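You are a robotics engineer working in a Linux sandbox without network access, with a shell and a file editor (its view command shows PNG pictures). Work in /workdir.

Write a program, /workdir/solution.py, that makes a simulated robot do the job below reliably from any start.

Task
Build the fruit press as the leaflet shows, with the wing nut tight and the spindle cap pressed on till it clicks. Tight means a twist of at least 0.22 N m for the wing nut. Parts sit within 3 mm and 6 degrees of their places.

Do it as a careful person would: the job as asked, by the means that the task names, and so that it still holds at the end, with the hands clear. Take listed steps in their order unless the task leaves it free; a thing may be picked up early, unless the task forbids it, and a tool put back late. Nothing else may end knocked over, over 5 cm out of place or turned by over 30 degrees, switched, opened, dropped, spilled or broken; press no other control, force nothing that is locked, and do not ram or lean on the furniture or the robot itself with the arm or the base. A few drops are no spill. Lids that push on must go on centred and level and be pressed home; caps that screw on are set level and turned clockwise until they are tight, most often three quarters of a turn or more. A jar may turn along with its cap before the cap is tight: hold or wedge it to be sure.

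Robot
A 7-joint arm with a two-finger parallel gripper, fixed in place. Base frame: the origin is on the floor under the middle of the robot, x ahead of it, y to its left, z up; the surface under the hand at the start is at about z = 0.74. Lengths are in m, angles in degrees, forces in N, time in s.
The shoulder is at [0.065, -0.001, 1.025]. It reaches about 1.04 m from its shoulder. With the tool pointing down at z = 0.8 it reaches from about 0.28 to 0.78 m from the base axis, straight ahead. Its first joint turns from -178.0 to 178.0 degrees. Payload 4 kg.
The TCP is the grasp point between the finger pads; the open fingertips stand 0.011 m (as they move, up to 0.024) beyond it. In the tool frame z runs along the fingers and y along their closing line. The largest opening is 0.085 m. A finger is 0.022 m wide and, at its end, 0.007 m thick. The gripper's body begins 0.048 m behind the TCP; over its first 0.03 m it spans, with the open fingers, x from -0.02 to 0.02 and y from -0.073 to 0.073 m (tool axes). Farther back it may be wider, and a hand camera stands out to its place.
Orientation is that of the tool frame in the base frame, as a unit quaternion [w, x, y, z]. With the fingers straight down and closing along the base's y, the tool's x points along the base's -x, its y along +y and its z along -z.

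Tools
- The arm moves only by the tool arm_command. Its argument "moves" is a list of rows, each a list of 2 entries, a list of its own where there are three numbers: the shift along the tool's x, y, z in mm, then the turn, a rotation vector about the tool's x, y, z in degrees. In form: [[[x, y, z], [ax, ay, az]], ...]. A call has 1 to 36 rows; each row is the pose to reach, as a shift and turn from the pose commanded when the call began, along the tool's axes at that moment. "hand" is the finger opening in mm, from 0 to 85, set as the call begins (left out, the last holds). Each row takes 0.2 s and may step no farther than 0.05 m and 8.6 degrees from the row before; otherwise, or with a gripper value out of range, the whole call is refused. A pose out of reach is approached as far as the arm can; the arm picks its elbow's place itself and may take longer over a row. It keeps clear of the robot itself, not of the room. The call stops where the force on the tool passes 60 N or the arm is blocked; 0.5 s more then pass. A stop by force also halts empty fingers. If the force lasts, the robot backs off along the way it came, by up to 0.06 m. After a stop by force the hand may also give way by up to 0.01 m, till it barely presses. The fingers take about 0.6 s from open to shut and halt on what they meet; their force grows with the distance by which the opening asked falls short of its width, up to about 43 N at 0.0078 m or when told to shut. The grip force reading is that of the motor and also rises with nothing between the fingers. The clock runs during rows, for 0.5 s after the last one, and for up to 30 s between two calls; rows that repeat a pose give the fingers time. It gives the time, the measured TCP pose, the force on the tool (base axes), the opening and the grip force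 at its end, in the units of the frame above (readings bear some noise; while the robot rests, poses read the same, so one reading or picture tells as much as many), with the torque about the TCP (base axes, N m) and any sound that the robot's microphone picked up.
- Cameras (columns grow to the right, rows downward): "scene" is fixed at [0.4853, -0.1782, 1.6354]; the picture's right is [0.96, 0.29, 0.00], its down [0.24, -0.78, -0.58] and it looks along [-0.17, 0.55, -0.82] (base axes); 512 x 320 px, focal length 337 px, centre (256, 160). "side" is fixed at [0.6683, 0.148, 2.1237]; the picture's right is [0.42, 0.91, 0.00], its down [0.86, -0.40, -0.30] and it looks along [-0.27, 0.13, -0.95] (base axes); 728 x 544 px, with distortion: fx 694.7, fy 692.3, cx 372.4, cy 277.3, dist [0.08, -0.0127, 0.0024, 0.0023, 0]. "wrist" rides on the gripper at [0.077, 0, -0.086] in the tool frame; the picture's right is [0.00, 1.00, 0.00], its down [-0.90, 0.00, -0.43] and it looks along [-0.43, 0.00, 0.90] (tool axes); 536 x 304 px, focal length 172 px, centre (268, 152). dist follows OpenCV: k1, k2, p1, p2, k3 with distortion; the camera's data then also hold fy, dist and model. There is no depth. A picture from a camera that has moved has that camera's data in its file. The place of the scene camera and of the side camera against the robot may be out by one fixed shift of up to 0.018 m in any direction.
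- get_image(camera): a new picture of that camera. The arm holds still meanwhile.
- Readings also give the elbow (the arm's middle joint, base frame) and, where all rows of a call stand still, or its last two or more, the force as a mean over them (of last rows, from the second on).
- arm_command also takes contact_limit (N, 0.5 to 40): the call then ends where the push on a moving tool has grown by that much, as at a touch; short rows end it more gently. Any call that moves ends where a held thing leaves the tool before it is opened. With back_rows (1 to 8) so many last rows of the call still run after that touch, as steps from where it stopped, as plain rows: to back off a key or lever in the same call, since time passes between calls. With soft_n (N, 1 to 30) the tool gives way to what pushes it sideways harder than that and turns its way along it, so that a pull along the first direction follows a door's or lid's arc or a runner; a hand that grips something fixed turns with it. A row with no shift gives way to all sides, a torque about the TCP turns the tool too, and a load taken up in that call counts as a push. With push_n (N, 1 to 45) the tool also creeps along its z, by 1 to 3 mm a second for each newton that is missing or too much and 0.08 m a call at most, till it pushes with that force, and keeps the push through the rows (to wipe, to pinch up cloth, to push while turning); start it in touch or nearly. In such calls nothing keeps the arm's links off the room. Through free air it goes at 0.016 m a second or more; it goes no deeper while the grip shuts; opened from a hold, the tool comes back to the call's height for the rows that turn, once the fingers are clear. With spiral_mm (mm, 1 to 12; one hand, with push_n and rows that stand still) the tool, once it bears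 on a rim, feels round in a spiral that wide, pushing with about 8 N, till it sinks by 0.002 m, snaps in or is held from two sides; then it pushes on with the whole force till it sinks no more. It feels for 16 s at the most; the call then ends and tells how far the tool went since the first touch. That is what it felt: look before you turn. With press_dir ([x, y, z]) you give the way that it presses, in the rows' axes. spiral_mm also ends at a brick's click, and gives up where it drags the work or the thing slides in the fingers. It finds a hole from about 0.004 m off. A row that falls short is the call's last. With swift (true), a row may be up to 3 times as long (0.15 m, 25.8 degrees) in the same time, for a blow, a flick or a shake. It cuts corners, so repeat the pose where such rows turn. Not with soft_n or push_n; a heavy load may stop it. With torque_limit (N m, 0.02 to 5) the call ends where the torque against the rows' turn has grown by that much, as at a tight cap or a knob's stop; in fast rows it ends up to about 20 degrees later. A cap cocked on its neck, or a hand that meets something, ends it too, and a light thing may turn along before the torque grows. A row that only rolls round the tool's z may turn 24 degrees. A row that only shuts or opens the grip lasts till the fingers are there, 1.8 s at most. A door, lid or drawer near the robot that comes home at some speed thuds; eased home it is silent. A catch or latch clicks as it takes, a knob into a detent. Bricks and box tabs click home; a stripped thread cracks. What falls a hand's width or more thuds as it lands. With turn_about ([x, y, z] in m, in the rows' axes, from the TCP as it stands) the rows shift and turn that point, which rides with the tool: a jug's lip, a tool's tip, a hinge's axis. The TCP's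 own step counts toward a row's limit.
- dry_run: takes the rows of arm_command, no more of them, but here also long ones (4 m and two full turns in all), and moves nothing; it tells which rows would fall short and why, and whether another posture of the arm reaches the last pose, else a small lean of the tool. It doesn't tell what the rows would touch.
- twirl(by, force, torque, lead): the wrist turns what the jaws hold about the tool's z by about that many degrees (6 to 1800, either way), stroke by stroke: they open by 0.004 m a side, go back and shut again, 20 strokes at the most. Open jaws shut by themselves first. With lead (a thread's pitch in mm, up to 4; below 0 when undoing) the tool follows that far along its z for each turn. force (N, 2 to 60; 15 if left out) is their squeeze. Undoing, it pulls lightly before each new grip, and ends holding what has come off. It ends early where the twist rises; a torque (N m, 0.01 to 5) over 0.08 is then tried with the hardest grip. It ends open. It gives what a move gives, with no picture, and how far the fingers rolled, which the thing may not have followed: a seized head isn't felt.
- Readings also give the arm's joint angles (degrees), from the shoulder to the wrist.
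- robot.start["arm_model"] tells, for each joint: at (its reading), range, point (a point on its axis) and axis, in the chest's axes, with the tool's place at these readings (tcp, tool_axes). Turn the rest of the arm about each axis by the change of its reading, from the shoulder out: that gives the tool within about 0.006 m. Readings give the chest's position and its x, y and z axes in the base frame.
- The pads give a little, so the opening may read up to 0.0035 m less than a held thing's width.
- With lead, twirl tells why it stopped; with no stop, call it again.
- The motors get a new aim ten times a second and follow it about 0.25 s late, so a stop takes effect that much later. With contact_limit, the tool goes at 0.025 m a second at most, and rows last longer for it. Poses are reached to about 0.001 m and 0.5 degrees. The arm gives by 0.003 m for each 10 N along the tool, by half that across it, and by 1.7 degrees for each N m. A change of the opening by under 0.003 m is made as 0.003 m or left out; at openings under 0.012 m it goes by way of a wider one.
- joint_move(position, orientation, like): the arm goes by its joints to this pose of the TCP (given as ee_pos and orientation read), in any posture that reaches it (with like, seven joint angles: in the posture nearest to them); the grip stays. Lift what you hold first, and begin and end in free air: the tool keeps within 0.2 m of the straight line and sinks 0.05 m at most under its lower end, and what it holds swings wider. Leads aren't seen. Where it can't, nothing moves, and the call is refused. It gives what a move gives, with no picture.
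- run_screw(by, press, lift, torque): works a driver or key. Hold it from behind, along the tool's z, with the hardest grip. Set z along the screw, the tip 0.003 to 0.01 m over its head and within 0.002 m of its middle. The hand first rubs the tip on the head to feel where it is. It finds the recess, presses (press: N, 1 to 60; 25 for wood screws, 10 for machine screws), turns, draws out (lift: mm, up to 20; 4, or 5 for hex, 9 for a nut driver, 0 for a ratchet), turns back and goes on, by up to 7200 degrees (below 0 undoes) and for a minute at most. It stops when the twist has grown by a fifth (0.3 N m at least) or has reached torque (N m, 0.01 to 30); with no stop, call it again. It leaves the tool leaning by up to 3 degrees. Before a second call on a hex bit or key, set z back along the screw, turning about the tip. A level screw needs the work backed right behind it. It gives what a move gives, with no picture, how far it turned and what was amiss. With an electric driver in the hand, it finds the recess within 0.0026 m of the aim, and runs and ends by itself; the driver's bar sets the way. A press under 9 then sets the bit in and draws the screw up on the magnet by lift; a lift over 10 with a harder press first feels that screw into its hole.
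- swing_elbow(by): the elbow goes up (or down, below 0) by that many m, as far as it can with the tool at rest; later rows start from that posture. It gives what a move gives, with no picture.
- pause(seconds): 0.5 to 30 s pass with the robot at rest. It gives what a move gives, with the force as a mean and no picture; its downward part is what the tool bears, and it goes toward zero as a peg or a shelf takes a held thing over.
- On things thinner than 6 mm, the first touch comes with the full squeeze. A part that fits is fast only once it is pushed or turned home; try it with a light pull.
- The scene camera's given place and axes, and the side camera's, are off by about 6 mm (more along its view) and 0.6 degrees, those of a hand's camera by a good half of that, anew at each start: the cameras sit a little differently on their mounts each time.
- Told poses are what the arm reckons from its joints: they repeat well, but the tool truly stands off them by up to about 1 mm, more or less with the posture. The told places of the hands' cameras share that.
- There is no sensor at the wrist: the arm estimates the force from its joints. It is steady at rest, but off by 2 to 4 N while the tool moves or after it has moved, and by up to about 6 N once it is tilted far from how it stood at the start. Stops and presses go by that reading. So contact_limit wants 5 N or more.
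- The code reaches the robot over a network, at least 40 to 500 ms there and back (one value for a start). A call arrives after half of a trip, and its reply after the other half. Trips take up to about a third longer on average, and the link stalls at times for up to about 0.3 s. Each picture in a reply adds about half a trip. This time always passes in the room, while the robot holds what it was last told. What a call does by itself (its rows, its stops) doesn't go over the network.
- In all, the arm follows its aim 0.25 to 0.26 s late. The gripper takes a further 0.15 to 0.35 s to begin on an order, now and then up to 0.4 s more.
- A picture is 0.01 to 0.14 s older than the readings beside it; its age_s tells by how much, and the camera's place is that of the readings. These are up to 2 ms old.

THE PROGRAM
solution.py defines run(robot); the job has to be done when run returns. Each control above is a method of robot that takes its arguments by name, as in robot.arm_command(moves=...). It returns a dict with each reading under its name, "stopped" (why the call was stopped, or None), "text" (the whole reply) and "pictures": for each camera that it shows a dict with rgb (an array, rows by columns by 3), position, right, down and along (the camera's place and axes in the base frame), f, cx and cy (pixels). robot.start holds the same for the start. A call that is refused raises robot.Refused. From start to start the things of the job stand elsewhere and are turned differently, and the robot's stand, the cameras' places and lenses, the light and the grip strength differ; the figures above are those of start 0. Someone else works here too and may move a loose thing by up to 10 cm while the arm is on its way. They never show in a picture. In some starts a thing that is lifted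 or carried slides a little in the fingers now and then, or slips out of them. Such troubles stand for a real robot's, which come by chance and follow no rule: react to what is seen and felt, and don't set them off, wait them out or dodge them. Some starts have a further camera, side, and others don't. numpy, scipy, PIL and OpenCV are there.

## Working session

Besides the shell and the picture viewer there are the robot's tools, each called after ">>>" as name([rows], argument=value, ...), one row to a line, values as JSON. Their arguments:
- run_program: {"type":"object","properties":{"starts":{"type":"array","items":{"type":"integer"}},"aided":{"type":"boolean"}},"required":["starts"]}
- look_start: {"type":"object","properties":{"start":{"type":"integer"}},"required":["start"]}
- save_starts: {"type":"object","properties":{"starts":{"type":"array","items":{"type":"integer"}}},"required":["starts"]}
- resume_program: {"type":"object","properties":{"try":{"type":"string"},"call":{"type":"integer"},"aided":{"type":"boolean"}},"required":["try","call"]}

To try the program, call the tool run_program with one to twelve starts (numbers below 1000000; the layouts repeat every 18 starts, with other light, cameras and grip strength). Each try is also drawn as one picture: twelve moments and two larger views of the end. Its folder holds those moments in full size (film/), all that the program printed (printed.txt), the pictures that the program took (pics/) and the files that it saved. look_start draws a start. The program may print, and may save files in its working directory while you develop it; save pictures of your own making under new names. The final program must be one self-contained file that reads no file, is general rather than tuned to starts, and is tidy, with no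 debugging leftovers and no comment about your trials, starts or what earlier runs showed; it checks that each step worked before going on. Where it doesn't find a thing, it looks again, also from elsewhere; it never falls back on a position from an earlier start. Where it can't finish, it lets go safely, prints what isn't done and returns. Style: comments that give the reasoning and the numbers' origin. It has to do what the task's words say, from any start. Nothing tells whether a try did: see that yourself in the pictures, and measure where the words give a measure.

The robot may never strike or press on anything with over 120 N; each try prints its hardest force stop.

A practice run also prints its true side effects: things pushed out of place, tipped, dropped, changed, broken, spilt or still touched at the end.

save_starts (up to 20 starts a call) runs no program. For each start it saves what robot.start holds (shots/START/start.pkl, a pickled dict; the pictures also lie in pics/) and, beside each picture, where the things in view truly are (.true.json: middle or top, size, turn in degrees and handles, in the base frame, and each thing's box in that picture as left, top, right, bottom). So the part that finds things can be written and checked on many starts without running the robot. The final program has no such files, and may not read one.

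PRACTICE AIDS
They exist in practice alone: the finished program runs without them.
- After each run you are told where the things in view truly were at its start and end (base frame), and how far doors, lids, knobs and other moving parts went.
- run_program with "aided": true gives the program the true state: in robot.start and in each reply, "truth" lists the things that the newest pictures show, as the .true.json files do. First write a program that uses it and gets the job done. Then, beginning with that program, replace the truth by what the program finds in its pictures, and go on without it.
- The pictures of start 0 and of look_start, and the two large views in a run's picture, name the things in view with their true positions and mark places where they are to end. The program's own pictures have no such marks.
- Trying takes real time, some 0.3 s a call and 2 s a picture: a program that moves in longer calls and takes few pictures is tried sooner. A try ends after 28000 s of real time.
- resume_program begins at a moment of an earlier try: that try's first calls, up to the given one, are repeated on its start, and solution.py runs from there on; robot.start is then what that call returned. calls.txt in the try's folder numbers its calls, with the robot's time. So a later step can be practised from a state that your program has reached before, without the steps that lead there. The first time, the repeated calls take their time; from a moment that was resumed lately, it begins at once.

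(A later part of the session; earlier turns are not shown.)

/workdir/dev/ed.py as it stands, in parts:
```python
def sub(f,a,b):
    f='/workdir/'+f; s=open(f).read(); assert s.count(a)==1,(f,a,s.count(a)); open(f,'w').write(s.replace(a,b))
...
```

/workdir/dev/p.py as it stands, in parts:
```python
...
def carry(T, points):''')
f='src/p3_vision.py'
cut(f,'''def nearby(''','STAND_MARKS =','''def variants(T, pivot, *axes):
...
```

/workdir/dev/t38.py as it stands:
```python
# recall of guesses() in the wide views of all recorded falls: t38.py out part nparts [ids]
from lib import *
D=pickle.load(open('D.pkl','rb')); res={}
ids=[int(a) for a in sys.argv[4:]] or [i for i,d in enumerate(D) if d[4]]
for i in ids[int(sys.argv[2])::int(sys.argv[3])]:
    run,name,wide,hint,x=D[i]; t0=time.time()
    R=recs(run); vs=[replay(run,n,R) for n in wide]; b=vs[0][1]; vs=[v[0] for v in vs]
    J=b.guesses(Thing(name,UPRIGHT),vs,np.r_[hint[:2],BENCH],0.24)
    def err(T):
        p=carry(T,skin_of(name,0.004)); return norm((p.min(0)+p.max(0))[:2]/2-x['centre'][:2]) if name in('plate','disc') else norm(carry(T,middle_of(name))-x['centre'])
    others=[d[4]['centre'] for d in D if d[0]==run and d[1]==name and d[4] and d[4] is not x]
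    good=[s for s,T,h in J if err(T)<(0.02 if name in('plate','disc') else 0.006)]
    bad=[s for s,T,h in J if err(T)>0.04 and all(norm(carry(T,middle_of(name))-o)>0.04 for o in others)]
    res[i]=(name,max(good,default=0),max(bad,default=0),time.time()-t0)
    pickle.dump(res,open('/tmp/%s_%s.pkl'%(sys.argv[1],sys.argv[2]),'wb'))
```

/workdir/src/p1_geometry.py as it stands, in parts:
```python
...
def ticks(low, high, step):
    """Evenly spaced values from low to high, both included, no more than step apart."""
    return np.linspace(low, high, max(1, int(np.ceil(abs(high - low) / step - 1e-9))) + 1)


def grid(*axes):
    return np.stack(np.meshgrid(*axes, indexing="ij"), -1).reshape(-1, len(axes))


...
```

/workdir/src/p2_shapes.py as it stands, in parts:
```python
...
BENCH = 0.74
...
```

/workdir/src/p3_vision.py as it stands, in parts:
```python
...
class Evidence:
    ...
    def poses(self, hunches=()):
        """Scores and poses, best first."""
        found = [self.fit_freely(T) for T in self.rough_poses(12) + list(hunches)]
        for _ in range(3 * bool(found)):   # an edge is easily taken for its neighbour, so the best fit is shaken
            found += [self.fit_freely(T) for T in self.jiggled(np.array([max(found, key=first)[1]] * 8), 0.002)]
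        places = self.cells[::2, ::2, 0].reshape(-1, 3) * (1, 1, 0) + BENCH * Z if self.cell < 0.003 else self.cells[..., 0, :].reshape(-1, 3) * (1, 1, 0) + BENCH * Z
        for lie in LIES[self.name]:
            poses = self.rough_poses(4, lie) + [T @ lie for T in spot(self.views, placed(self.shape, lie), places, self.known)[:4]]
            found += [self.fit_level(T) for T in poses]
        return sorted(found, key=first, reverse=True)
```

```bash
cd /workdir; cat src/p7*; cat dev/hook.py dev/drop.py; cat dev/ed.py dev/r38.sh
```

```text
# ------------------------------------------------------------------------------------- the work

TOUCH = 9          # N; well over the 2 to 4 N by which the force reading wanders
THREAD = 0.00175   # the spindle's pitch
TIGHT = 0.4        # N m; 0.22 is asked, and the reading may be out by 0.1


class Builder:
    def __init__(self, robot):
        self.arm = Arm(robot)
        self.bench = Bench(self.arm)
        self.planner = Planner(self.bench)
        self.fastened, self.done = set(), []

    def descend(self, T, rise):
        """Comes down to T from rise above it.  Tells whether a touch ended that early."""
        path = [self.arm.in_reach(backed(T, z)) for z in ticks(rise, 0, 0.005)]
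        return self.arm.send(straight(self.arm.aim, path[0], 0.005) + path[1:], contact_limit=TOUCH)

    def ascend(self, rise):
        self.arm.slide((backed(self.arm.aim, rise) - self.arm.aim)[:3, 3])

    def check(self, thing, views):
        """Makes sure that a thing, and what it is on, are about where they were."""
        if thing.on:
            self.check(thing.on, views)
        if not self.bench.follow(thing, views):
            thing.lost = True
            raise Missed(f"the {thing.name} is not where it should be")

    # Taking

    def take(self, part, plan):
        """Looks at a part once more from close by, and grips it."""
        arm, hold, was = self.arm, plan.hold, part.middle
        goal = part.pose @ plan.same @ hold.tool
        rise = part.skin()[:, 2].max() + 0.02 - carry(goal, hand_skin(hold.opening)[0])[:, 2].min()
        self.bench.move(backed(goal, rise), hold.opening)
        self.check(part, [arm.look()])
        arm.rest()
        if norm(part.middle - was) > 0.008:
            raise Missed(f"the {part.name} has moved")
        goal = part.pose @ plan.same @ hold.tool
        blocked = self.descend(goal, rise) and apart(arm.pose, goal) > 0.002
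        if blocked or not arm.grip(hold.width):
            self.planner.failed.append(goal)
            arm.set_fingers(hold.opening)
            self.ascend(rise)
            raise Missed(f"the {part.name} could not be gripped")
        # The pads centre and square the part between them; along them it stays as it was.
        off = np.r_[(inv(arm.pose) @ goal)[:3, 3], turn_between(arm.pose, goal)] * (1, 0, 1, 0, 1, 0)
        part.put(arm.pose @ nudge(off) @ inv(hold.tool), on=arm)

    def lift(self, part, socketed):
        """Draws a part out of its socket, or else out from under things and off the bench."""
        if socketed:
            return self.arm.slide(0.024 * part.pose[:3, 2] * np.sign(part.pose[2, 2]))
        offset = self.planner.way_out(part)
        if offset.any():
            self.arm.slide(offset + 0.003 * Z, contact_limit=TOUCH)
        self.arm.slide(0.024 * Z)

    def follow_held(self, view):
        """Sees how the part lies in the fingers.  One picture cannot tell depth well, so only
        what the part can do is allowed for: sink between the pads, and swing on them."""
        part = self.bench.held
        pads = shift(*carry(view.tool, (0, 0, fingertip(view.gap) - 0.007)))
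        closing, up = view.tool[:3, 1], upward(view.tool)
        pads[:3, :3] = np.c_[np.cross(closing, up), closing, up]
        tries = variants(part.pose, pads, 0, 0, ticks(-0.012, 0.004, 0.001), 0, ticks(-12, 12, 0.75), 0)
        T, share = refit([view], part.shape, part.pose, tries, (0.0004, 0.0004, 0.001, 0.3, 1.5, 0.3), pivot=pads)
        part.put(T, on=self.arm)
        return share

    # Putting

    def lower(self, part, place):
        """Lowers the held part into or over what takes it, till it rests on its seat."""
        arm, rise, tries = self.arm, place.guided + 0.01, 0
        aims = [np.zeros(3)] * 2 + [0.001 * toward(a) for a in (0, 180, 90, 270)]

        def short():
            return (part.pose - place.pose @ place.tipped)[2, 3]

        self.bench.move(raised(place.pose @ place.tipped @ inv(part.local), rise))
        for _ in range(16):
            view = arm.look()
            arm.rest()
            self.follow_held(view)
            if place.host:
                self.check(place.host, [view])
            home = place.pose @ place.tipped @ shift(*aims[tries % 6])
            goal = home @ inv(part.local)
            hover = arm.in_reach(raised(goal, rise))
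            if norm(turn_between(arm.aim, hover)) > 1.5 or apart(arm.aim, hover) > 0.006:
                arm.line(hover)
                continue
            # Each turn of the hand brings a new error of its own, so a small one is left as it is.
            goal = about(home[:3, 3], spin(hover[:3, :3] @ turn_between(hover, arm.aim))) @ goal
            self.descend(raised(goal, -0.003), rise - 0.001)
            if tries and place.host and PARTS[part.name].entry == SPINDLE_TOP and abs(short() - place.guided) < 0.004:
                # It stands on the spindle's end again, so the hand feels round for the bore.
                arm.send([arm.aim] * 2, push_n=8, spiral_mm=3, press_dir=(-arm.aim[2, :3]).tolist())
                arm.rest()
            if 0.004 < short() < place.guided - 0.003:   # it has entered, but rubs
                arm.slide(-(short() + 0.003) * Z, 0.005, contact_limit=1.5 * TOUCH)
            if short() < (0.004 if place.host else 0.008):
                return
            self.ascend(rise - short())
            tries += 1
        raise Missed(f"the {part.name} does not go home")

    def let_go(self, part, place):
        self.arm.set_fingers(self.arm.gap + place.release)
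        part.put(place.pose, on=place.host)
        self.ascend(place.guided + 0.02)

    def screw_down(self, nut):
        """Turns the nut down the thread in half turns, till the twist shows that it is tight."""
        arm, turned, width = self.arm, 0.0, self.arm.gap
        axis = self.bench.stand.pose[:3, 3]
        # The last turn is made slowly, since a stop by torque comes late.
        free = 360 * (nut.pose[2, 3] - axis[2] - PARTS["nut"].low) / THREAD - 300

        def upright(turn, sink=0.0):
            return hand_at((*axis[:2], arm.pose[2, 3] - sink), heading_and_lean(arm.pose)[0] - turn)

        def turn(angle, step, **limits):
            start, before = arm.aim, heading_and_lean(arm.pose)[0]
            stopped = arm.send([start @ spin(Z, a) @ shift(z=THREAD * max(a, 0) / 360) for a in ticks(0, angle, step)[1:]], **limits)
            return stopped, (before - heading_and_lean(arm.pose)[0] + 90) % 360 - 90

        def regrip():
            arm.set_fingers(0.07)   # wide enough to pass the wings
            back = upright(-180)
            turn(-180, 23)
            arm.rest()   # only now has the arm sprung back from where the nut drew it
            arm.line(back)
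            if not arm.grip(width):
                nut.lost = True
                raise Missed("the wing nut could not be gripped again")

        arm.line(upright(0, 0.001))
        for _ in range(40):
            if arm.roll < -20:
                regrip()
            stopped, angle = turn(min(180, arm.roll + ROLL), 20 if turned < free else 8, torque_limit=0.3)
            turned += angle
            for _ in range(8 if stopped else 0):
                if abs(arm.torque[2]) > TIGHT:
                    return
                arm.send([arm.aim @ spin(Z, 4)] * 3)
        raise Stuck("the wing nut does not get tight")

    def press_on(self):
        """Presses the cap down in small steps till it clicks, which takes about 13 N."""
        arm = self.arm
        for _ in range(10):
            if "snap" in arm.heard or arm.force[2] > 32:
                break
            arm.send([raised(arm.aim, -0.0015)] * 2)
        arm.line(raised(arm.pose, 0.001))
        # Without a click, a light pull tells whether it is fast.
        if "snap" not in arm.heard and not arm.slide(0.006 * Z, 0.001, contact_limit=6):
            raise Missed("the cap does not click on")

    def carry_out(self, part, plan):
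        """Brings a part to the planned place.  In the press, it is fastened and looked at."""
        arm, stand, place, source = self.arm, self.bench.stand, plan.place, part.on
        self.take(part, plan)
        arm.heard = ""
        self.fastened.discard(part)
        if not (part.name == "nut" and source is stand):   # it may be on the thread already
            self.lift(part, source is not None)
            self.lower(part, place)
        if place.host is not stand:
            return self.let_go(part, place)
        if PARTS[part.name].driven:
            grip = part.local
            part.put(part.pose, on=stand)   # the hand must not try to lift it any more
            if part.name == "nut":
                self.screw_down(part)
            else:
                self.press_on()
            self.fastened.add(part)
            turn = bearing((inv(stand.pose) @ arm.pose @ grip)[:3, 0])
            place = place._replace(seat=shift(z=PARTS[part.name].low) @ spin(Z, turn))
        self.let_go(part, place)
        if part.name != "stave":
            self.bench.move(hand_at(carry(stand.pose, (SPINDLE_TOP + 0.04) * Z), heading_and_lean(arm.pose)[0]), 0.085)
        self.check(part, [arm.look()])

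    def is_seated(self, part, seat):
        """Well inside the 3 mm and 6 degrees allowed.  A stave that leans more would stop the hoop."""
        if part.on is not self.bench.stand or PARTS[part.name].driven and part not in self.fastened:
            return False
        askew = abs(wrap(bearing(part.local[:3, 0]), 180)) if part.name == "block" else 0
        return apart(part.local, seat) < 0.0025 and tilt_of(part.local) < 2.3 and askew < 3

    def fit_part(self, part, seat):
        """Does whatever is next, as things stand, till the part is seen in its seat."""
        arm, bench, trouble = self.arm, self.bench, f"the {part.name} does not stay in its place"
        for _ in range(24):
            try:
                hosts = [t for t in bench.things if t.lost and t.name not in PARTS]
                if hosts:
                    bench.find_host(hosts[0])
                elif part is bench.held:
                    self.put_aside(part)
                elif part.lost:
                    bench.find_part(part)
                elif self.is_seated(part, seat):
                    return
                else:
                    self.carry_out(part, self.planner.choose(part, seat))
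            except Missed as why:
                trouble = why
                if isinstance(why, Slipped):
                    part.put(part.pose)
                    part.lost = True
                if not bench.held:
                    arm.set_fingers(arm.gap + 0.006)
        raise Stuck(trouble)

    def put_aside(self, part):
        place = self.planner.aside(part)
        self.lower(part, place)
        self.let_go(part, place)

    def build(self):
        bench = self.bench
        bench.survey()
        for name, kind in PARTS.items():
            if name == "stave":
                jobs = list(zip(self.planner.share_out(bench.named(name)), SLOTS))
            else:
                jobs = [(bench.named(name)[0], shift(z=kind.low))]
            for part, seat in jobs:
                self.fit_part(part, seat)
            if name == "stave":   # a later one may have nudged an earlier one
                views = bench.look_round(carry(bench.stand.pose, SPINDLE_TOP * Z), 0.035, 0, BENCH)
                for thing in [bench.stand] + bench.named(name):
                    thing.lost = not bench.follow(thing, views)
                for part, seat in jobs:
                    self.fit_part(part, seat)
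            self.done.append(name)

    def leave(self):
        """Puts down what is still held, and takes the hand clear."""
        arm, part = self.arm, self.bench.held
        if part:
            try:
                self.put_aside(part)
            except Stuck:
                arm.holding = 0.0
                arm.slide(-0.3 * Z, contact_limit=TOUCH)
        arm.set_fingers(arm.gap + 0.012)
        arm.slide(0.08 * Z)


def run(robot):
    builder = Builder(robot)
    try:
        builder.build()
        print("The fruit press is built.")
    except Stuck as trouble:
        print(f"Stopped, as {trouble}.  Not fitted:", ", ".join(name for name in PARTS if name not in builder.done))
    builder.leave()


# ---- practice logging (not part of the final program)
import pickle as _pickle, time as _time, traceback as _tb
np.set_printoptions(suppress=True, linewidth=220, precision=4)
_S = {"n": 0, "t": 0.0, "truth": None, "rec": [], "depth": 0}
def say(*a):
    with open("log.txt", "a") as f: print("%3d %5.1f" % (_S["n"], _S["t"]), *a, file=f)
def _mm(v): return np.round(1000 * np.asarray(v), 1).tolist()
def _d(A, B): return _mm((inv(A) @ B)[:3, 3]), np.round(turn_between(A, B), 1).tolist()
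class _Robot:
    def __init__(s, r): s.r, s.start, s.Refused = r, r.start, r.Refused
    def __getattr__(s, name):
        def call(**kw):
            out = getattr(s.r, name)(**kw); _S["n"] += 1; _S["t"] = out.get("t", _S["t"]); _S["reply"] = out
            if name == "get_image": _S["truth"] = out.get("truth")
            return out
        return call
def _true(name, near):
    t = _S["truth"]
    if not t: return None
    t = t["things"] if isinstance(t, dict) else t
    t = [x for x in t if x["name"].split()[-1] == name]
    if not t: return None
    x = min(t, key=lambda x: norm(np.array(x["centre"]) - near))
    return x["centre"], x["yaw"], x["tilt"], x["foot_top_z"]
def _wrap(cls, name, after):
    if not hasattr(cls, name): return
    old = getattr(cls, name)
    def new(self, *a, **k):
        before = after(self, None, *a, first=True, **k)
        out = old(self, *a, **k)
        after(self, out, *a, first=False, before=before, **k)
        return out
    setattr(cls, name, new)
_read = Arm.read
def _read2(self, reply):
    _read(self, reply); self.reply = reply
Arm.read = _read2
_send = Arm.send
def _send2(self, poses, opening=None, **limits):
    try: return _send(self, poses, opening, **limits)
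    finally:
        r = self.reply; extra = [l[:60] for l in r["text"].split("\n") if l.split(":")[0] not in ("t","ee_pos","orientation","ft_force","ft_torque","finger_gap","grasp_force","joint angles","elbow","chest position","chest axes","joints allow a turn about the tool's z of","mean force")]
        st, b, ro = self.posture(self.pose)
        say("   send", len(poses), opening, limits or "", r["ee_pos"], "err", _mm((self.pose - poses[-1])[:3, 3]), round(norm(turn_between(self.pose, poses[-1])), 1), "F", r["ft_force"], "Tz", r["ft_torque"][2], "gap", r["finger_gap"],
            "d%.3f j6 %.0f/%.0f j7 %.0f/%.0f j3 %.0f" % (st, b, r["joint angles"][5], ro, self.roll, r["joint angles"][2]), extra or "")
Arm.send = _send2
_look = Arm.look
def _look2(self):
    v = _look(self); v.n = _S["n"]; b = _S.get("bench")
    _S["rec"].append(dict(n=v.n, tool=v.tool, gap=v.gap, mount=self.mount, truth=_S["truth"],
        things=[(t.name, t.pose, b.things.index(t.on) if t.on in b.things else None, t is b.held) for t in b.things]))
    _pickle.dump(_S["rec"], open("rec.pkl", "wb"))
    return v
Arm.look = _look2
_fit = fit
def fit(views, shape, T, *a, **k):
    P, share = _fit(views, shape, T, *a, **k); _S["share"] = round(float(share), 2); return P, share
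_settle = settle
def settle(*a, **k):
    P, score = _settle(*a, **k); _S["share"] = (_S["share"], round(float(score), 2)); return P, score
def _centre(thing, T): return carry(T, (0, 0, max(s.high[2] for s in thing.shape) / 2))
def _follow(self, out, thing, view, *a, first, before=None, **k):
    if first: return thing.pose
    say(" follow", thing.name, out, "share", _S["share"], _d(before, thing.pose), np.round(_centre(thing, thing.pose), 4), _true(thing.name, _centre(thing, thing.pose)) or "")
_wrap(Bench, "follow", _follow)
def _held(self, out, view, *a, first, before=None, **k):
    p = self.bench.held
    if first: return p.local
    c = _centre(p, view.tool @ p.local)
    say(" held", p.name, round(out, 2), _d(before, p.local), np.round(c, 4), round(tilt_of(view.tool @ p.local), 1), _true(p.name, c) or "")
_wrap(Builder, "follow_held", _held)
def _pitch(hold): return np.degrees(np.arctan2(-hold.tool[2, 0], -hold.tool[2, 2]))
def _choose(self, out, part, *a, first, before=None, **k):
    if first: return _time.process_time()
    T = part.pose @ out.same @ out.hold.tool
    say("PLAN", part.name, "cost %.1f pitch %.0f w %.0f slant %.0f" % (out.cost, _pitch(out.hold), 1000 * out.hold.width, 180 - tilt_of(T)), np.round(part.middle, 3),
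        "->", out.place.host.name if out.place.host else "bench", np.round(out.place.pose[:3, 3], 3), "tilt %.0f" % tilt_of(out.place.pose @ out.place.tipped), "%.1fs" % (_time.process_time() - before))
_wrap(Planner, "choose", _choose)
def _again(self, out, thing, *a, first, before=None, **k):
    say("FIND", thing.name, "..." if first else "FOUND", np.round(thing.middle, 4), round(tilt_of(thing.pose)), "" if first else (thing.on.name if thing.on else None, _true(thing.name, thing.middle)))
_wrap(Bench, "find_part", _again)
_wrap(Bench, "find_host", _again)
def _guesses(self, out, part, views, near, reach, *a, first, before=None, **k):
    if first: return _time.process_time()
    say(" guesses", reach, [v.n for v in views], np.round(near, 3), [(round(float(s), 2), np.round(carry(T, middle_of(part.name)), 3).tolist(), round(tilt_of(T)), h.name if h else None) for s, T, h in out[:2]], "%.0fs" % (_time.process_time() - before))
_wrap(Bench, "guesses", _guesses)
_init = Stuck.__init__
def _init2(self, *a):
    say("TROUBLE", type(self).__name__, *a); _init(self, *a)
Stuck.__init__ = _init2
def _lower(self, out, part, place, first, before=None):
    if not first: say(" lowered", part.name, "short %.1f" % (1000 * (part.pose - place.pose @ place.tipped)[2, 3]))
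_wrap(Builder, "lower", _lower)
def _out(self, out, part, first, before=None):
    if not first and out.any(): say("WAYOUT", out)
_wrap(Planner, "way_out", _out)
def _seated(self, out, part, *a, first, before=None, **k):
    if not first and part.on is self.bench.stand: say("SEATED" if out else "UNSEATED", part.name, _d(a[0], part.local))
_wrap(Builder, "is_seated", _seated)
def _survey(self, out, first, before=None):
    if first: _S["bench"] = self
    else: say("SURVEY", np.round(self.arm.mount * [1e3, 1e3, 1e3, 1, 1, 1], 2), [(t.name, np.round(t.pose[:2, 3], 3).tolist()) for t in self.things if t.name != "stave"])
_wrap(Bench, "survey", _survey)
_run = run
def run(robot):
    try: _run(_Robot(robot)); print("t %.0f" % _S["t"])
    except Exception: say(_tb.format_exc()); print(_tb.format_exc()[-600:])
    say("END")


# ---- practice: let parts fall on the way, to exercise the recovery
import random as _random
_D = {"P": {"stave": 0.3, "disc": 0.5, "hoop": 0.5, "plate": 0.6, "block": 0.6, "collar": 0.6, "nut": 0.8, "cap": 0.9}, "seen": set(), "failed": set(), "res": []}
_lower0 = Builder.lower
def _lower_drop(self, part, place):
    r = _D.setdefault("r", _random.Random(int(self.bench.stand.pose[0, 3] * 1e6)))
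    if part not in _D["seen"] and r.random() < _D["P"][part.name]:
        arm = self.arm; old = arm.send
        def send(rows, opening=None, **k):
            del arm.send
            n = r.randrange(1, len(rows))
            old(rows[:n]); old((rows + rows[-1:] * 3)[n:n + 3], arm.gap + 0.012); say("DROP", part.name, np.round(part.middle, 3)); _D["dropped"] = True
            raise Slipped("dropped")
        arm.send = send
    _D["seen"].add(part)
    return _lower0(self, part, place)
Builder.lower = _lower_drop
_fit_part0 = Builder.fit_part
def _fit_part(self, part, seat):
    if part in _D["failed"]: return
    _D["dropped"] = False; n0 = _S["n"]
    try:
        _fit_part0(self, part, seat)
        if _D["dropped"]: say("RESULT ok", part.name, _S["n"] - n0); _D["res"].append(part.name + "+")
    except Stuck as e:
        say("RESULT FAILED", part.name, _S["n"] - n0, e); _D["failed"].add(part); _D["res"].append(part.name + "-")
        if part.name not in ("stave", "disc", "hoop"): raise
        self.leave(); self.bench.knocks = 0
        if part.lost: self.bench.things.remove(part)
Builder.fit_part = _fit_part
_run1 = run
def run(robot):
    _run1(robot); print(*_D["res"])
def sub(f,a,b):
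    f='/workdir/'+f; s=open(f).read(); assert s.count(a)==1,(f,a,s.count(a)); open(f,'w').write(s.replace(a,b))
def cut(f,a,b,new):
    f='/workdir/'+f; s=open(f).read(); i=s.index(a); j=s.index(b,i) if b else len(s); open(f,'w').write(s[:i]+new+s[j:])
#!/bin/bash
o=$1; shift; cd /workdir/dev; rm -f /tmp/${o}_*.pkl
OMP_NUM_THREADS=1 python3 t38.py $o 0 2 "$@" & OMP_NUM_THREADS=1 python3 t38.py $o 1 2 "$@"; wait
python3 - $o <<'P'
import sys,pickle,glob,numpy as np
r={}
for f in glob.glob('/tmp/%s_*.pkl'%sys.argv[1]): r.update(pickle.load(open(f,'rb')))
print(' '.join('%d%s:%.0f/%.0f'%(i,v[0][0],100*v[1],100*v[2]) for i,v in sorted(r.items()) if v[1]<0.55 or v[2]>0.4 or len(r)<30))
print(len(r),'top',sum(v[1]>v[2] for v in r.values()),'median',np.median([v[1] for v in r.values()]).round(2),'time',np.mean([v[3] for v in r.values()]).round(1))
P
```

```bash
cd /workdir/dev; cat lib.py; cat t38.py; cat t35.py; cat ep.py; cat lg.sh; cat t26.py
```

```text
import sys,glob,json,time,pickle,os
import numpy as np, cv2
for f in sorted(glob.glob('/workdir/src/p[0-9]*.py')): exec(compile(open(f).read(),f,'exec'),globals())
np.set_printoptions(suppress=True,linewidth=200,precision=4)
CAM_IN_TOOL=None
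def loadview(f,mount=np.zeros(6),gap=0.085):
    p=json.load(open(f[:-4]+'.json')); p['rgb']=cv2.imread(f)[...,::-1].copy()
    C=shift(*p['position']); C[:3,:3]=Rotation.from_matrix(np.array([p['right'],p['down'],p['along']]).T).as_matrix()
    M=shift(0.077,0,-0.086); a=np.radians(25.6); M[:3,:3]=np.array([[0,1,0],[-np.cos(a),0,-np.sin(a)],[-np.sin(a),0,np.cos(a)]]).T
    v=View(p,C@inv(M),gap,mount); v.name=f; return v
def truth(k):
    out={}
    for cam in('side','scene','wrist'):
        for t in json.load(open('/workdir/shots/%d/pics/000_%s.true.json'%(k%18,cam)))['things']:
            n={'press stand':'stand','drain disc':'disc','pressing plate':'plate','basket hoop':'hoop','pressing block':'block','thrust collar':'collar','oak stave':'stave'}[t['name']]
            T=shift(t['centre'][0],t['centre'][1],t['foot_top_z'][0])@spin(Z,t['yaw']+(90 if n=='stave' else 0))
            if n=='stand': T=T@shift(0,0.013,0)
            if not any(apart(T,o)<0.005 for o in out.setdefault(n,[])): out[n].append(T)
    return out
def draw(v,P,k=4,pad=12,col=(0,255,0),gamma=0.8,P2=None):
    uv=v.project(P); x0,y0=np.maximum(uv.min(0)-pad,0).astype(int); x1,y1=(uv.max(0)+pad).astype(int)
    im=cv2.resize((255*(v.rgb[y0:y1,x0:x1,::-1]/255.)**gamma).astype(np.uint8),None,fx=k,fy=k,interpolation=cv2.INTER_CUBIC)
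    for u,w in (uv-[x0,y0]+.5)*k-.5: cv2.circle(im,(int(round(u)),int(round(w))),1,col,-1)
    if P2 is not None:
        for u,w in (v.project(P2)-[x0,y0]+.5)*k-.5: cv2.circle(im,(int(round(u)),int(round(w))),1,(255,0,0),-1)
    return im
def drawfit(v,shape,T,around=(),size=400,text=''):
    P=v.edges(placed(shape,T),list(around))[0]
    if len(P)<2: return np.zeros((size,size,3),np.uint8)
    uv=v.project(P); k=size/((uv.max(0)-uv.min(0)).max()+24)
    im=draw(v,P,k); cv2.putText(im,text,(2,14),0,0.5,(255,255,0),1); return im
def sheet(ims,cols,size=400,name='a'):
    out=[]
    for im in ims:
        s=size/max(im.shape[:2])
        if abs(s-1)>0.02: im=cv2.resize(im,None,fx=s,fy=s,interpolation=cv2.INTER_AREA if s<1 else cv2.INTER_CUBIC)
        o=np.zeros((size,size,3),np.uint8); im=im[:size,:size]; o[:im.shape[0],:im.shape[1]]=im; out.append(o)
    while len(out)%cols: out.append(np.zeros_like(out[0]))
    cv2.imwrite('/workdir/v/%s.png'%name,np.vstack([np.hstack(out[i:i+cols]) for i in range(0,len(out),cols)]))
def wrist(run): return sorted(glob.glob('/workdir/runs/%s/pics/*_wrist.png'%run),key=lambda f:int(os.path.basename(f).split('_')[0]))
def recs(run): return {r['n']:r for r in pickle.load(open('/workdir/runs/%s/rec.pkl'%run,'rb'))}
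def replay(run,n,R=None):
    R=R or recs(run); r=R[n]; f=wrist(run)[-len(R):][list(R).index(n)]
    p=json.load(open(f[:-4]+'.json')); p['rgb']=cv2.imread(f)[...,::-1].copy()
    later=[x['mount'] for x in R.values() if x['mount'].any()]
    v=View(p,r['tool'],r['gap'],later[0] if later else r['mount']); v.name=f; v.truth=r['truth']
    b=Bench(fakearm(run,v)); b.things=[Thing(t[0],t[1]) for t in r['things']]
    for t,x in zip(b.things,r['things']):
        if x[2] is not None: t.put(x[1],b.things[x[2]])
        if x[3]: t.put(x[1],b.arm)
        if t.name=='stand': b.stand=t
    b.ground=np.vstack([carry(t[1],skin_of(t[0],0.02)) for t in next(x for x in R.values() if len(x['things'])>20)['things']]) if any(len(x['things'])>20 for x in R.values()) else b.ground
    return v,b
def fakearm(run,v=None):
    class R: Refused=Exception
    k=int(str(run).split('start')[-1])%18
    r=R(); r.start=pickle.load(open('/workdir/shots/%d/start.pkl'%k,'rb')); a=Arm(r)
    if v is not None: a.pose=a.aim=v.tool; a.gap=v.gap; a.roll=a.posture(v.tool)[2]
    return a
def overlay(v,b,k=2,box=None,gamma=0.8):
    S=b.solids()+(placed(b.held.shape,v.tool@b.held.local) if b.held else [])
    im=cv2.resize((255*(v.rgb[...,::-1]/255.)**gamma).astype(np.uint8),None,fx=k,fy=k,interpolation=cv2.INTER_CUBIC)
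    for t in b.things:
        sh=placed(t.shape,v.tool@t.local if t is b.held else t.pose)
        P=v.edges(sh,S)[0]
        for u,w in (v.project(P)+.5)*k-.5: cv2.circle(im,(int(round(u)),int(round(w))),1 if k>2 else 0,(255,255,0) if t is b.held else (0,255,0),-1)
    if box: im=im[box[1]*k:box[3]*k,box[0]*k:box[2]*k]
    return im
def save(ims,cols,name='a'):
    ims=list(ims)
    while len(ims)%cols: ims.append(np.zeros_like(ims[0]))
    cv2.imwrite('/workdir/v/%s.png'%name,np.vstack([np.hstack(ims[i:i+cols]) for i in range(0,len(ims),cols)]))
# recall of guesses() in the wide views of all recorded falls: t38.py out part nparts [ids]
from lib import *
D=pickle.load(open('D.pkl','rb')); res={}
ids=[int(a) for a in sys.argv[4:]] or [i for i,d in enumerate(D) if d[4]]
for i in ids[int(sys.argv[2])::int(sys.argv[3])]:
    run,name,wide,hint,x=D[i]; t0=time.time()
    R=recs(run); vs=[replay(run,n,R) for n in wide]; b=vs[0][1]; vs=[v[0] for v in vs]
    J=b.guesses(Thing(name,UPRIGHT),vs,np.r_[hint[:2],BENCH],0.24)
    def err(T):
        p=carry(T,skin_of(name,0.004)); return norm((p.min(0)+p.max(0))[:2]/2-x['centre'][:2]) if name in('plate','disc') else norm(carry(T,middle_of(name))-x['centre'])
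    others=[d[4]['centre'] for d in D if d[0]==run and d[1]==name and d[4] and d[4] is not x]
    good=[s for s,T,h in J if err(T)<(0.02 if name in('plate','disc') else 0.006)]
    bad=[s for s,T,h in J if err(T)>0.04 and all(norm(carry(T,middle_of(name))-o)>0.04 for o in others)]
    res[i]=(name,max(good,default=0),max(bad,default=0),time.time()-t0)
    pickle.dump(res,open('/tmp/%s_%s.pkl'%(sys.argv[1],sys.argv[2]),'wb'))
# replays the survey on recorded runs, prints every candidate's score for each thing
from lib import *
import lib
def survey(run,verbose=True):
    R=recs(run); ns=sorted(R); fs=wrist(run)[-len(R):]
    def view(i):
        p=json.load(open(fs[i][:-4]+'.json')); p['rgb']=cv2.imread(fs[i])[...,::-1].copy(); r=R[ns[i]]
        return View(p,r['tool'],r['gap'],b.arm.mount)
    b=Bench(fakearm(run)); it=iter(range(len(ns)))
    b.sweep=lambda radius=0.6:[view(next(it)) for _ in range(5)]
    b.look_round=lambda *a:[view(next(it)) for _ in range(4)]
    log=[]; old=lib.settle
    def st(views,shape,T,*a,**k):
        r=old(views,shape,T,*a,**k); log.append((shape,r)); return r
    lib.settle=st
    try: b.survey()
    finally: lib.settle=old
    return b,log
if __name__=='__main__':
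  for run in sys.argv[1:]:
    t0=time.time()
    try: b,log=survey(run)
    except Exception as e: print(run,'FAIL',e); continue
    tr=truth(int(run.split('start')[-1])); out=[]
    for t in b.things:
        if t.name in('leaflet','stave'): continue
        C=[(s,T) for sh,(T,s) in log if sh[0] is t.shape[0]]
        me=max((s for s,T in C if apart(T,t.pose)<0.003),default=0)
        others=[s for s,T in C if all(apart(T,o.pose)>0.008 for o in b.named(t.name))]
        if t.name=='rack': e=max(min(apart(raised(s.pose,0),P) for s in b.named('stave')) for P in tr['stave'] if apart(P,t.pose)<0.17)
        elif t.name in tr: e=norm((tr[t.name][0]-t.pose)[:2,3])
        else: e=0
        out.append('%s %.0f/%.0f%s'%(t.name[:3],100*me,100*max(others,default=0),' ERR%.0f'%(1e3*e) if e>0.005 else ''))
    print(run[2:].replace('_start','.'),*out,'%.0fs'%(time.time()-t0),flush=True)
import sys,re
# ep.py run endcall [maxlines] [pattern]: the episode that ends with a RESULT at that call
L=open('/workdir/runs/%s/log.txt'%sys.argv[1]).read().split('\n'); n=sys.argv[2]; mx=int(sys.argv[3]) if len(sys.argv)>3 else 25
pat=sys.argv[4] if len(sys.argv)>4 else 'DROP|PLAN|TROUBLE|FOUND|guesses 0.09|WAYOUT|UNSEATED|RESULT'
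e=next(i for i,l in enumerate(L) if ' RESULT' in l and l.split()[0]==n); s=max(i for i,l in enumerate(L[:e]) if ' DROP ' in l)
out=[l for l in L[s:e+1] if re.search(pat,l) and 'TROUBLE Slipped dropped' not in l]
for l in out[:mx]:
    l=re.sub(r' d0\.\d+ j6.*j3 -?\d+','',l); l=l.replace("{'contact_limit': 9}",'CL').replace(', ',' ').replace('None','-').replace('0.','.')
    l=re.sub(r'^ *(\d+) +[\d.]+',r'\1',l); l=re.sub(r'(guesses.*?\[\(.*?\)).*',r'\1',l)
    print(re.sub(r' +',' ',l)[:170])
#!/bin/bash
# lg.sh run [pattern]: compact log
grep -v "   send" /workdir/runs/$1/log.txt | grep -E "${2:-.}" | cut -c1-${3:-190}
from lib import *
from collections import Counter,defaultdict
P=defaultdict(list);N=defaultdict(list)
for run in sys.argv[1:]:
    L=open('/workdir/runs/%s/log.txt'%run).read().split('\n'); R=recs(run); ns=sorted(R)
    c=Counter(int(l.split()[0]) for l in L if ' follow stave' in l); n=[k for k,v in c.items() if v>=12][0]
    vs=[replay(run,k,R) for k in ns[ns.index(n)-3:ns.index(n)+1]]; b=vs[-1][1]; vs=[v for v,_ in vs]
    def sc(b,vs,name,T,ar):
        T,sh=b.fit_seated(name,vs,T,ar); return sh,likeness(vs,SHAPES[name],T,ar)
    for t in b.named('stave'): P['all'].append(sc(b,vs,'stave',t.pose,b.solids(t)))
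    order=list(PARTS)
    for l in L:
        w=l.split()
        if len(w)>3 and w[2]=='SEATED' and int(w[0])!=n and int(w[0]) in R:
            v,b=replay(run,int(w[0]),R); name=w[3]
            ts=[t for t in b.named(name) if t.on is b.stand]
            if not ts: continue
            t=min(ts,key=lambda t:norm(t.middle-v.tool[:3,3]))
            P[name].append(sc(b,[v],name,t.pose,b.solids(t)))
            if name=='stave':
                for h,seat in b.sockets(None):
                    if h is b.stand and apart(h.pose@seat,t.pose)<0.04: N[name].append(sc(b,[v],name,h.pose@seat,b.solids()))
            elif name not in('cap','disc'):
                nx=order[order.index(name)+1]; N[nx].append(sc(b,[v],nx,b.stand.pose@shift(z=PARTS[nx].low),b.solids(b.named(nx)[0])))
        if len(w)>3 and w[2]=='follow' and w[3]=='stave' and int(w[0])<n and int(w[0]) in R:
            v,b=replay(run,int(w[0]),R)
            ts=[t for t in b.named('stave') if t.on is not None and t.on.name=='rack'] if not b.held else []
            ts=[t for t in ts if norm((t.middle-v.tool[:3,3])[:2])<0.03]
            if ts: t=min(ts,key=lambda t:norm(t.middle-v.tool[:3,3])); P['racked'].append(sc(b,[v],'stave',t.pose,b.solids(t)))
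for k in P:
    p=np.array(P[k]); g=np.sqrt(p[:,0]*p[:,1].clip(0)); print(k,len(p),'min',p.min(0).round(2),'med',np.median(p,0).round(2),'gmin %.2f'%g.min(),end='  ')
    if N[k]: p=np.array(N[k]); print('NEG max',p.max(0).round(2),'gmax %.2f'%np.sqrt(p[:,0]*p[:,1].clip(0)).max(),end='')
    print()
```

```bash
cd /workdir/dev; cp -r ../src src_026; python3 - <<'E'
from ed import *
sub('src/p3_vision.py','''        places = self.cells[::2, ::2, 0].reshape(-1, 3) * (1, 1, 0) + BENCH * Z if self.cell < 0.003 else self.cells[..., 0, :].reshape(-1, 3) * (1, 1, 0) + BENCH * Z
''','''        places = grid(*[ticks(a, b, 0.004) for a, b in zip(self.low[:2], self.high)], [BENCH])
''')
E
(./r38.sh g1 > /tmp/g1.txt 2>&1 &); sleep 5; python3 ep.py 025_start25 9999 5 2>&1 | tail -1; grep RESULT ../runs/025_start*/log.txt | grep -v "ok stave [0-9][0-9]$" | awk '{print}' | cut -c9-150 | awk '$NF>55 || /FAILED/'
```

```text
StopIteration
025_start19/log.txt:381 1009.8 RESULT ok stave 107
025_start19/log.txt:574 1529.9 RESULT FAILED block 120 the block is nowhere to be seen
025_start21/log.txt: 42 115.0 RESULT FAILED disc 24 the hand cannot get at the disc
025_start21/log.txt:883 1266.9 RESULT FAILED stave 654 the stave does not go home
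025_start21/log.txt:1112 1848.2 RESULT FAILED stave 227 the stave is nowhere to be seen
025_start21/log.txt:1447 2217.1 RESULT FAILED stave 333 the hand cannot get at the stave
025_start21/log.txt:1825 2684.7 RESULT FAILED stave 376 the hand cannot get at the stave
025_start21/log.txt:2791 5726.3 RESULT FAILED plate 896 the plate does not go home
025_start22/log.txt:255 739.4 RESULT FAILED stave 168 the stave is nowhere to be seen
025_start22/log.txt:594 1347.5 RESULT ok stave 130
025_start22/log.txt:959 2236.7 RESULT FAILED nut 147 the arm ran into something
025_start25/log.txt:524 1268.6 RESULT FAILED hoop 246 dropped
025_start25/log.txt:700 1651.3 RESULT ok nut 109
025_start25/log.txt:767 1797.8 RESULT ok cap 67
025_start26/log.txt:439 1135.0 RESULT FAILED block 144 the block is nowhere to be seen
025_start27/log.txt:244 685.1 RESULT FAILED stave 155 the stave is nowhere to be seen
025_start29/log.txt:237 673.5 RESULT ok stave 173
025_start29/log.txt:430 1259.3 RESULT FAILED stave 168 the stave is nowhere to be seen
025_start29/log.txt:560 1665.6 RESULT FAILED stave 128 the stave is nowhere to be seen
025_start29/log.txt:788 2205.7 RESULT FAILED collar 96 the collar is nowhere to be seen
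```

```bash
cd /workdir/dev; python3 ep.py 025_start25 700 30; echo; python3 ep.py 025_start25 767 30; echo; python3 ep.py 025_start22 594 30; echo;  python3 ep.py 025_start19 381 30
```

```text
598 DROP nut [.397 .339 .825]
616 guesses .09 [610 612 614 616] [.378 .27 .753] [(.71 [.378 .27 .753] 0 -)
616 FIND nut FOUND [.3779 .2698 .7534] 0 (- -)
616 PLAN nut cost 1.1 pitch 0 w 24 slant 0 [.378 .27 .753] -> stand [.437 .484 .931] tilt 0 .1s
700 RESULT ok nut 109

707 DROP cap [.428 .436 .975]
724 guesses .09 [718 720 722 724] [.416 .408 .802] [(.74 [.416 .408 .802] 56 -)
724 FIND cap FOUND [.4165 .4077 .8023] 56 (- -)
724 PLAN cap cost 16.2 pitch -100 w 21 slant 45 [.416 .408 .802] -> bench [.427 .298 .75 ] tilt 90 1.4s
738 PLAN cap cost 8.6 pitch 60 w 21 slant 30 [.421 .306 .75 ] -> bench [.421 .306 .74 ] tilt 20 6.6s
750 PLAN cap cost 1.0 pitch 0 w 21 slant 0 [.421 .306 .75 ] -> stand [.437 .484 .947] tilt 0 1.2s
767 RESULT ok cap 67

471 DROP stave [.235 .571 .831]
488 guesses .09 [482 484 486 488] [.243 .527 .751] [(.26 [.242 .527 .754] 88 -)
496 guesses .09 [490 492 494 496] [.426 .793 .781] [(.43 [.431 .829 .751] 90 -)
512 guesses .09 [506 508 510 512] [.237 .521 .745] [(.42 [.236 .521 .745] 90 -)
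520 guesses .09 [514 516 518 520] [.451 .479 .8 ] [(.65 [.451 .48 .798] 81 -)
520 FIND stave FOUND [.4511 .4797 .7976] 81 (- ([.451 .48 .798] -94.0 81 [.785 .811]))
520 PLAN stave cost 5.8 pitch -45 w 22 slant 37 [.451 .48 .798] -> stand [.429 .498 .782] tilt 0 .3s
522 TROUBLE Missed the stave is not where it should be
540 guesses .09 [534 536 538 540] [.237 .521 .745] [(.36 [.236 .521 .745] 90 -)
548 guesses .09 [542 544 546 548] [.451 .479 .797] [(.65 [.451 .48 .798] 81 -)
548 FIND stave FOUND [.4511 .4796 .7976] 81 (- ([.451 .48 .798] -94.0 81 [.785 .811]))
548 PLAN stave cost 5.3 pitch 45 w 22 slant 36 [.451 .48 .798] -> stand [.429 .498 .782] tilt 0 .3s
554 TROUBLE Slipped a part has slipped
571 guesses .09 [565 567 569 571] [.261 .435 .745] [(.57 [.261 .436 .745] 90 -)
571 FIND stave FOUND [.2607 .4358 .7451] 90 (- ([.26 .436 .745] -103.0 90 [.74 .75]))
571 PLAN stave cost 9.1 pitch 45 w 22 slant 45 [.261 .436 .745] -> stand [.429 .498 .782] tilt 0 .2s
594 RESULT ok stave 130

281 DROP stave [.18 .617 .83 ]
298 guesses .09 [292 294 296 298] [.295 .499 .745] [(.39 [.303 .448 .768] 67 -)
306 guesses .09 [300 302 304 306] [.298 .454 .767] [(.36 [.325 .442 .751] 90 -)
322 guesses .09 [316 318 320 322] [.554 .379 .751] [(.27 [.478 .499 .772] 75 -)
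330 guesses .09 [324 326 328 330] [.592 .419 .75 ] [(.22 [.587 .357 .793] 1 'rack')
346 guesses .09 [340 342 344 346] [.347 .422 .763] [(.44 [.323 .433 .765] 108 -)
354 guesses .09 [348 350 352 354] [.763 .273 .745] [(.31 [.762 .281 .745] 90 -)
370 guesses .09 [364 366 368 370] [.203 .584 .785] [(.73 [.163 .622 .809] 0 -)
370 FIND stave FOUND [.1626 .6218 .8095] 0 (- ([.162 .622 .809] -6.0 0 [.762 .857]))
370 PLAN stave cost 1.8 pitch -5 w 22 slant 5 [.163 .622 .809] -> stand [.326 .529 .782] tilt 0 .5s
381 RESULT ok stave 107
```

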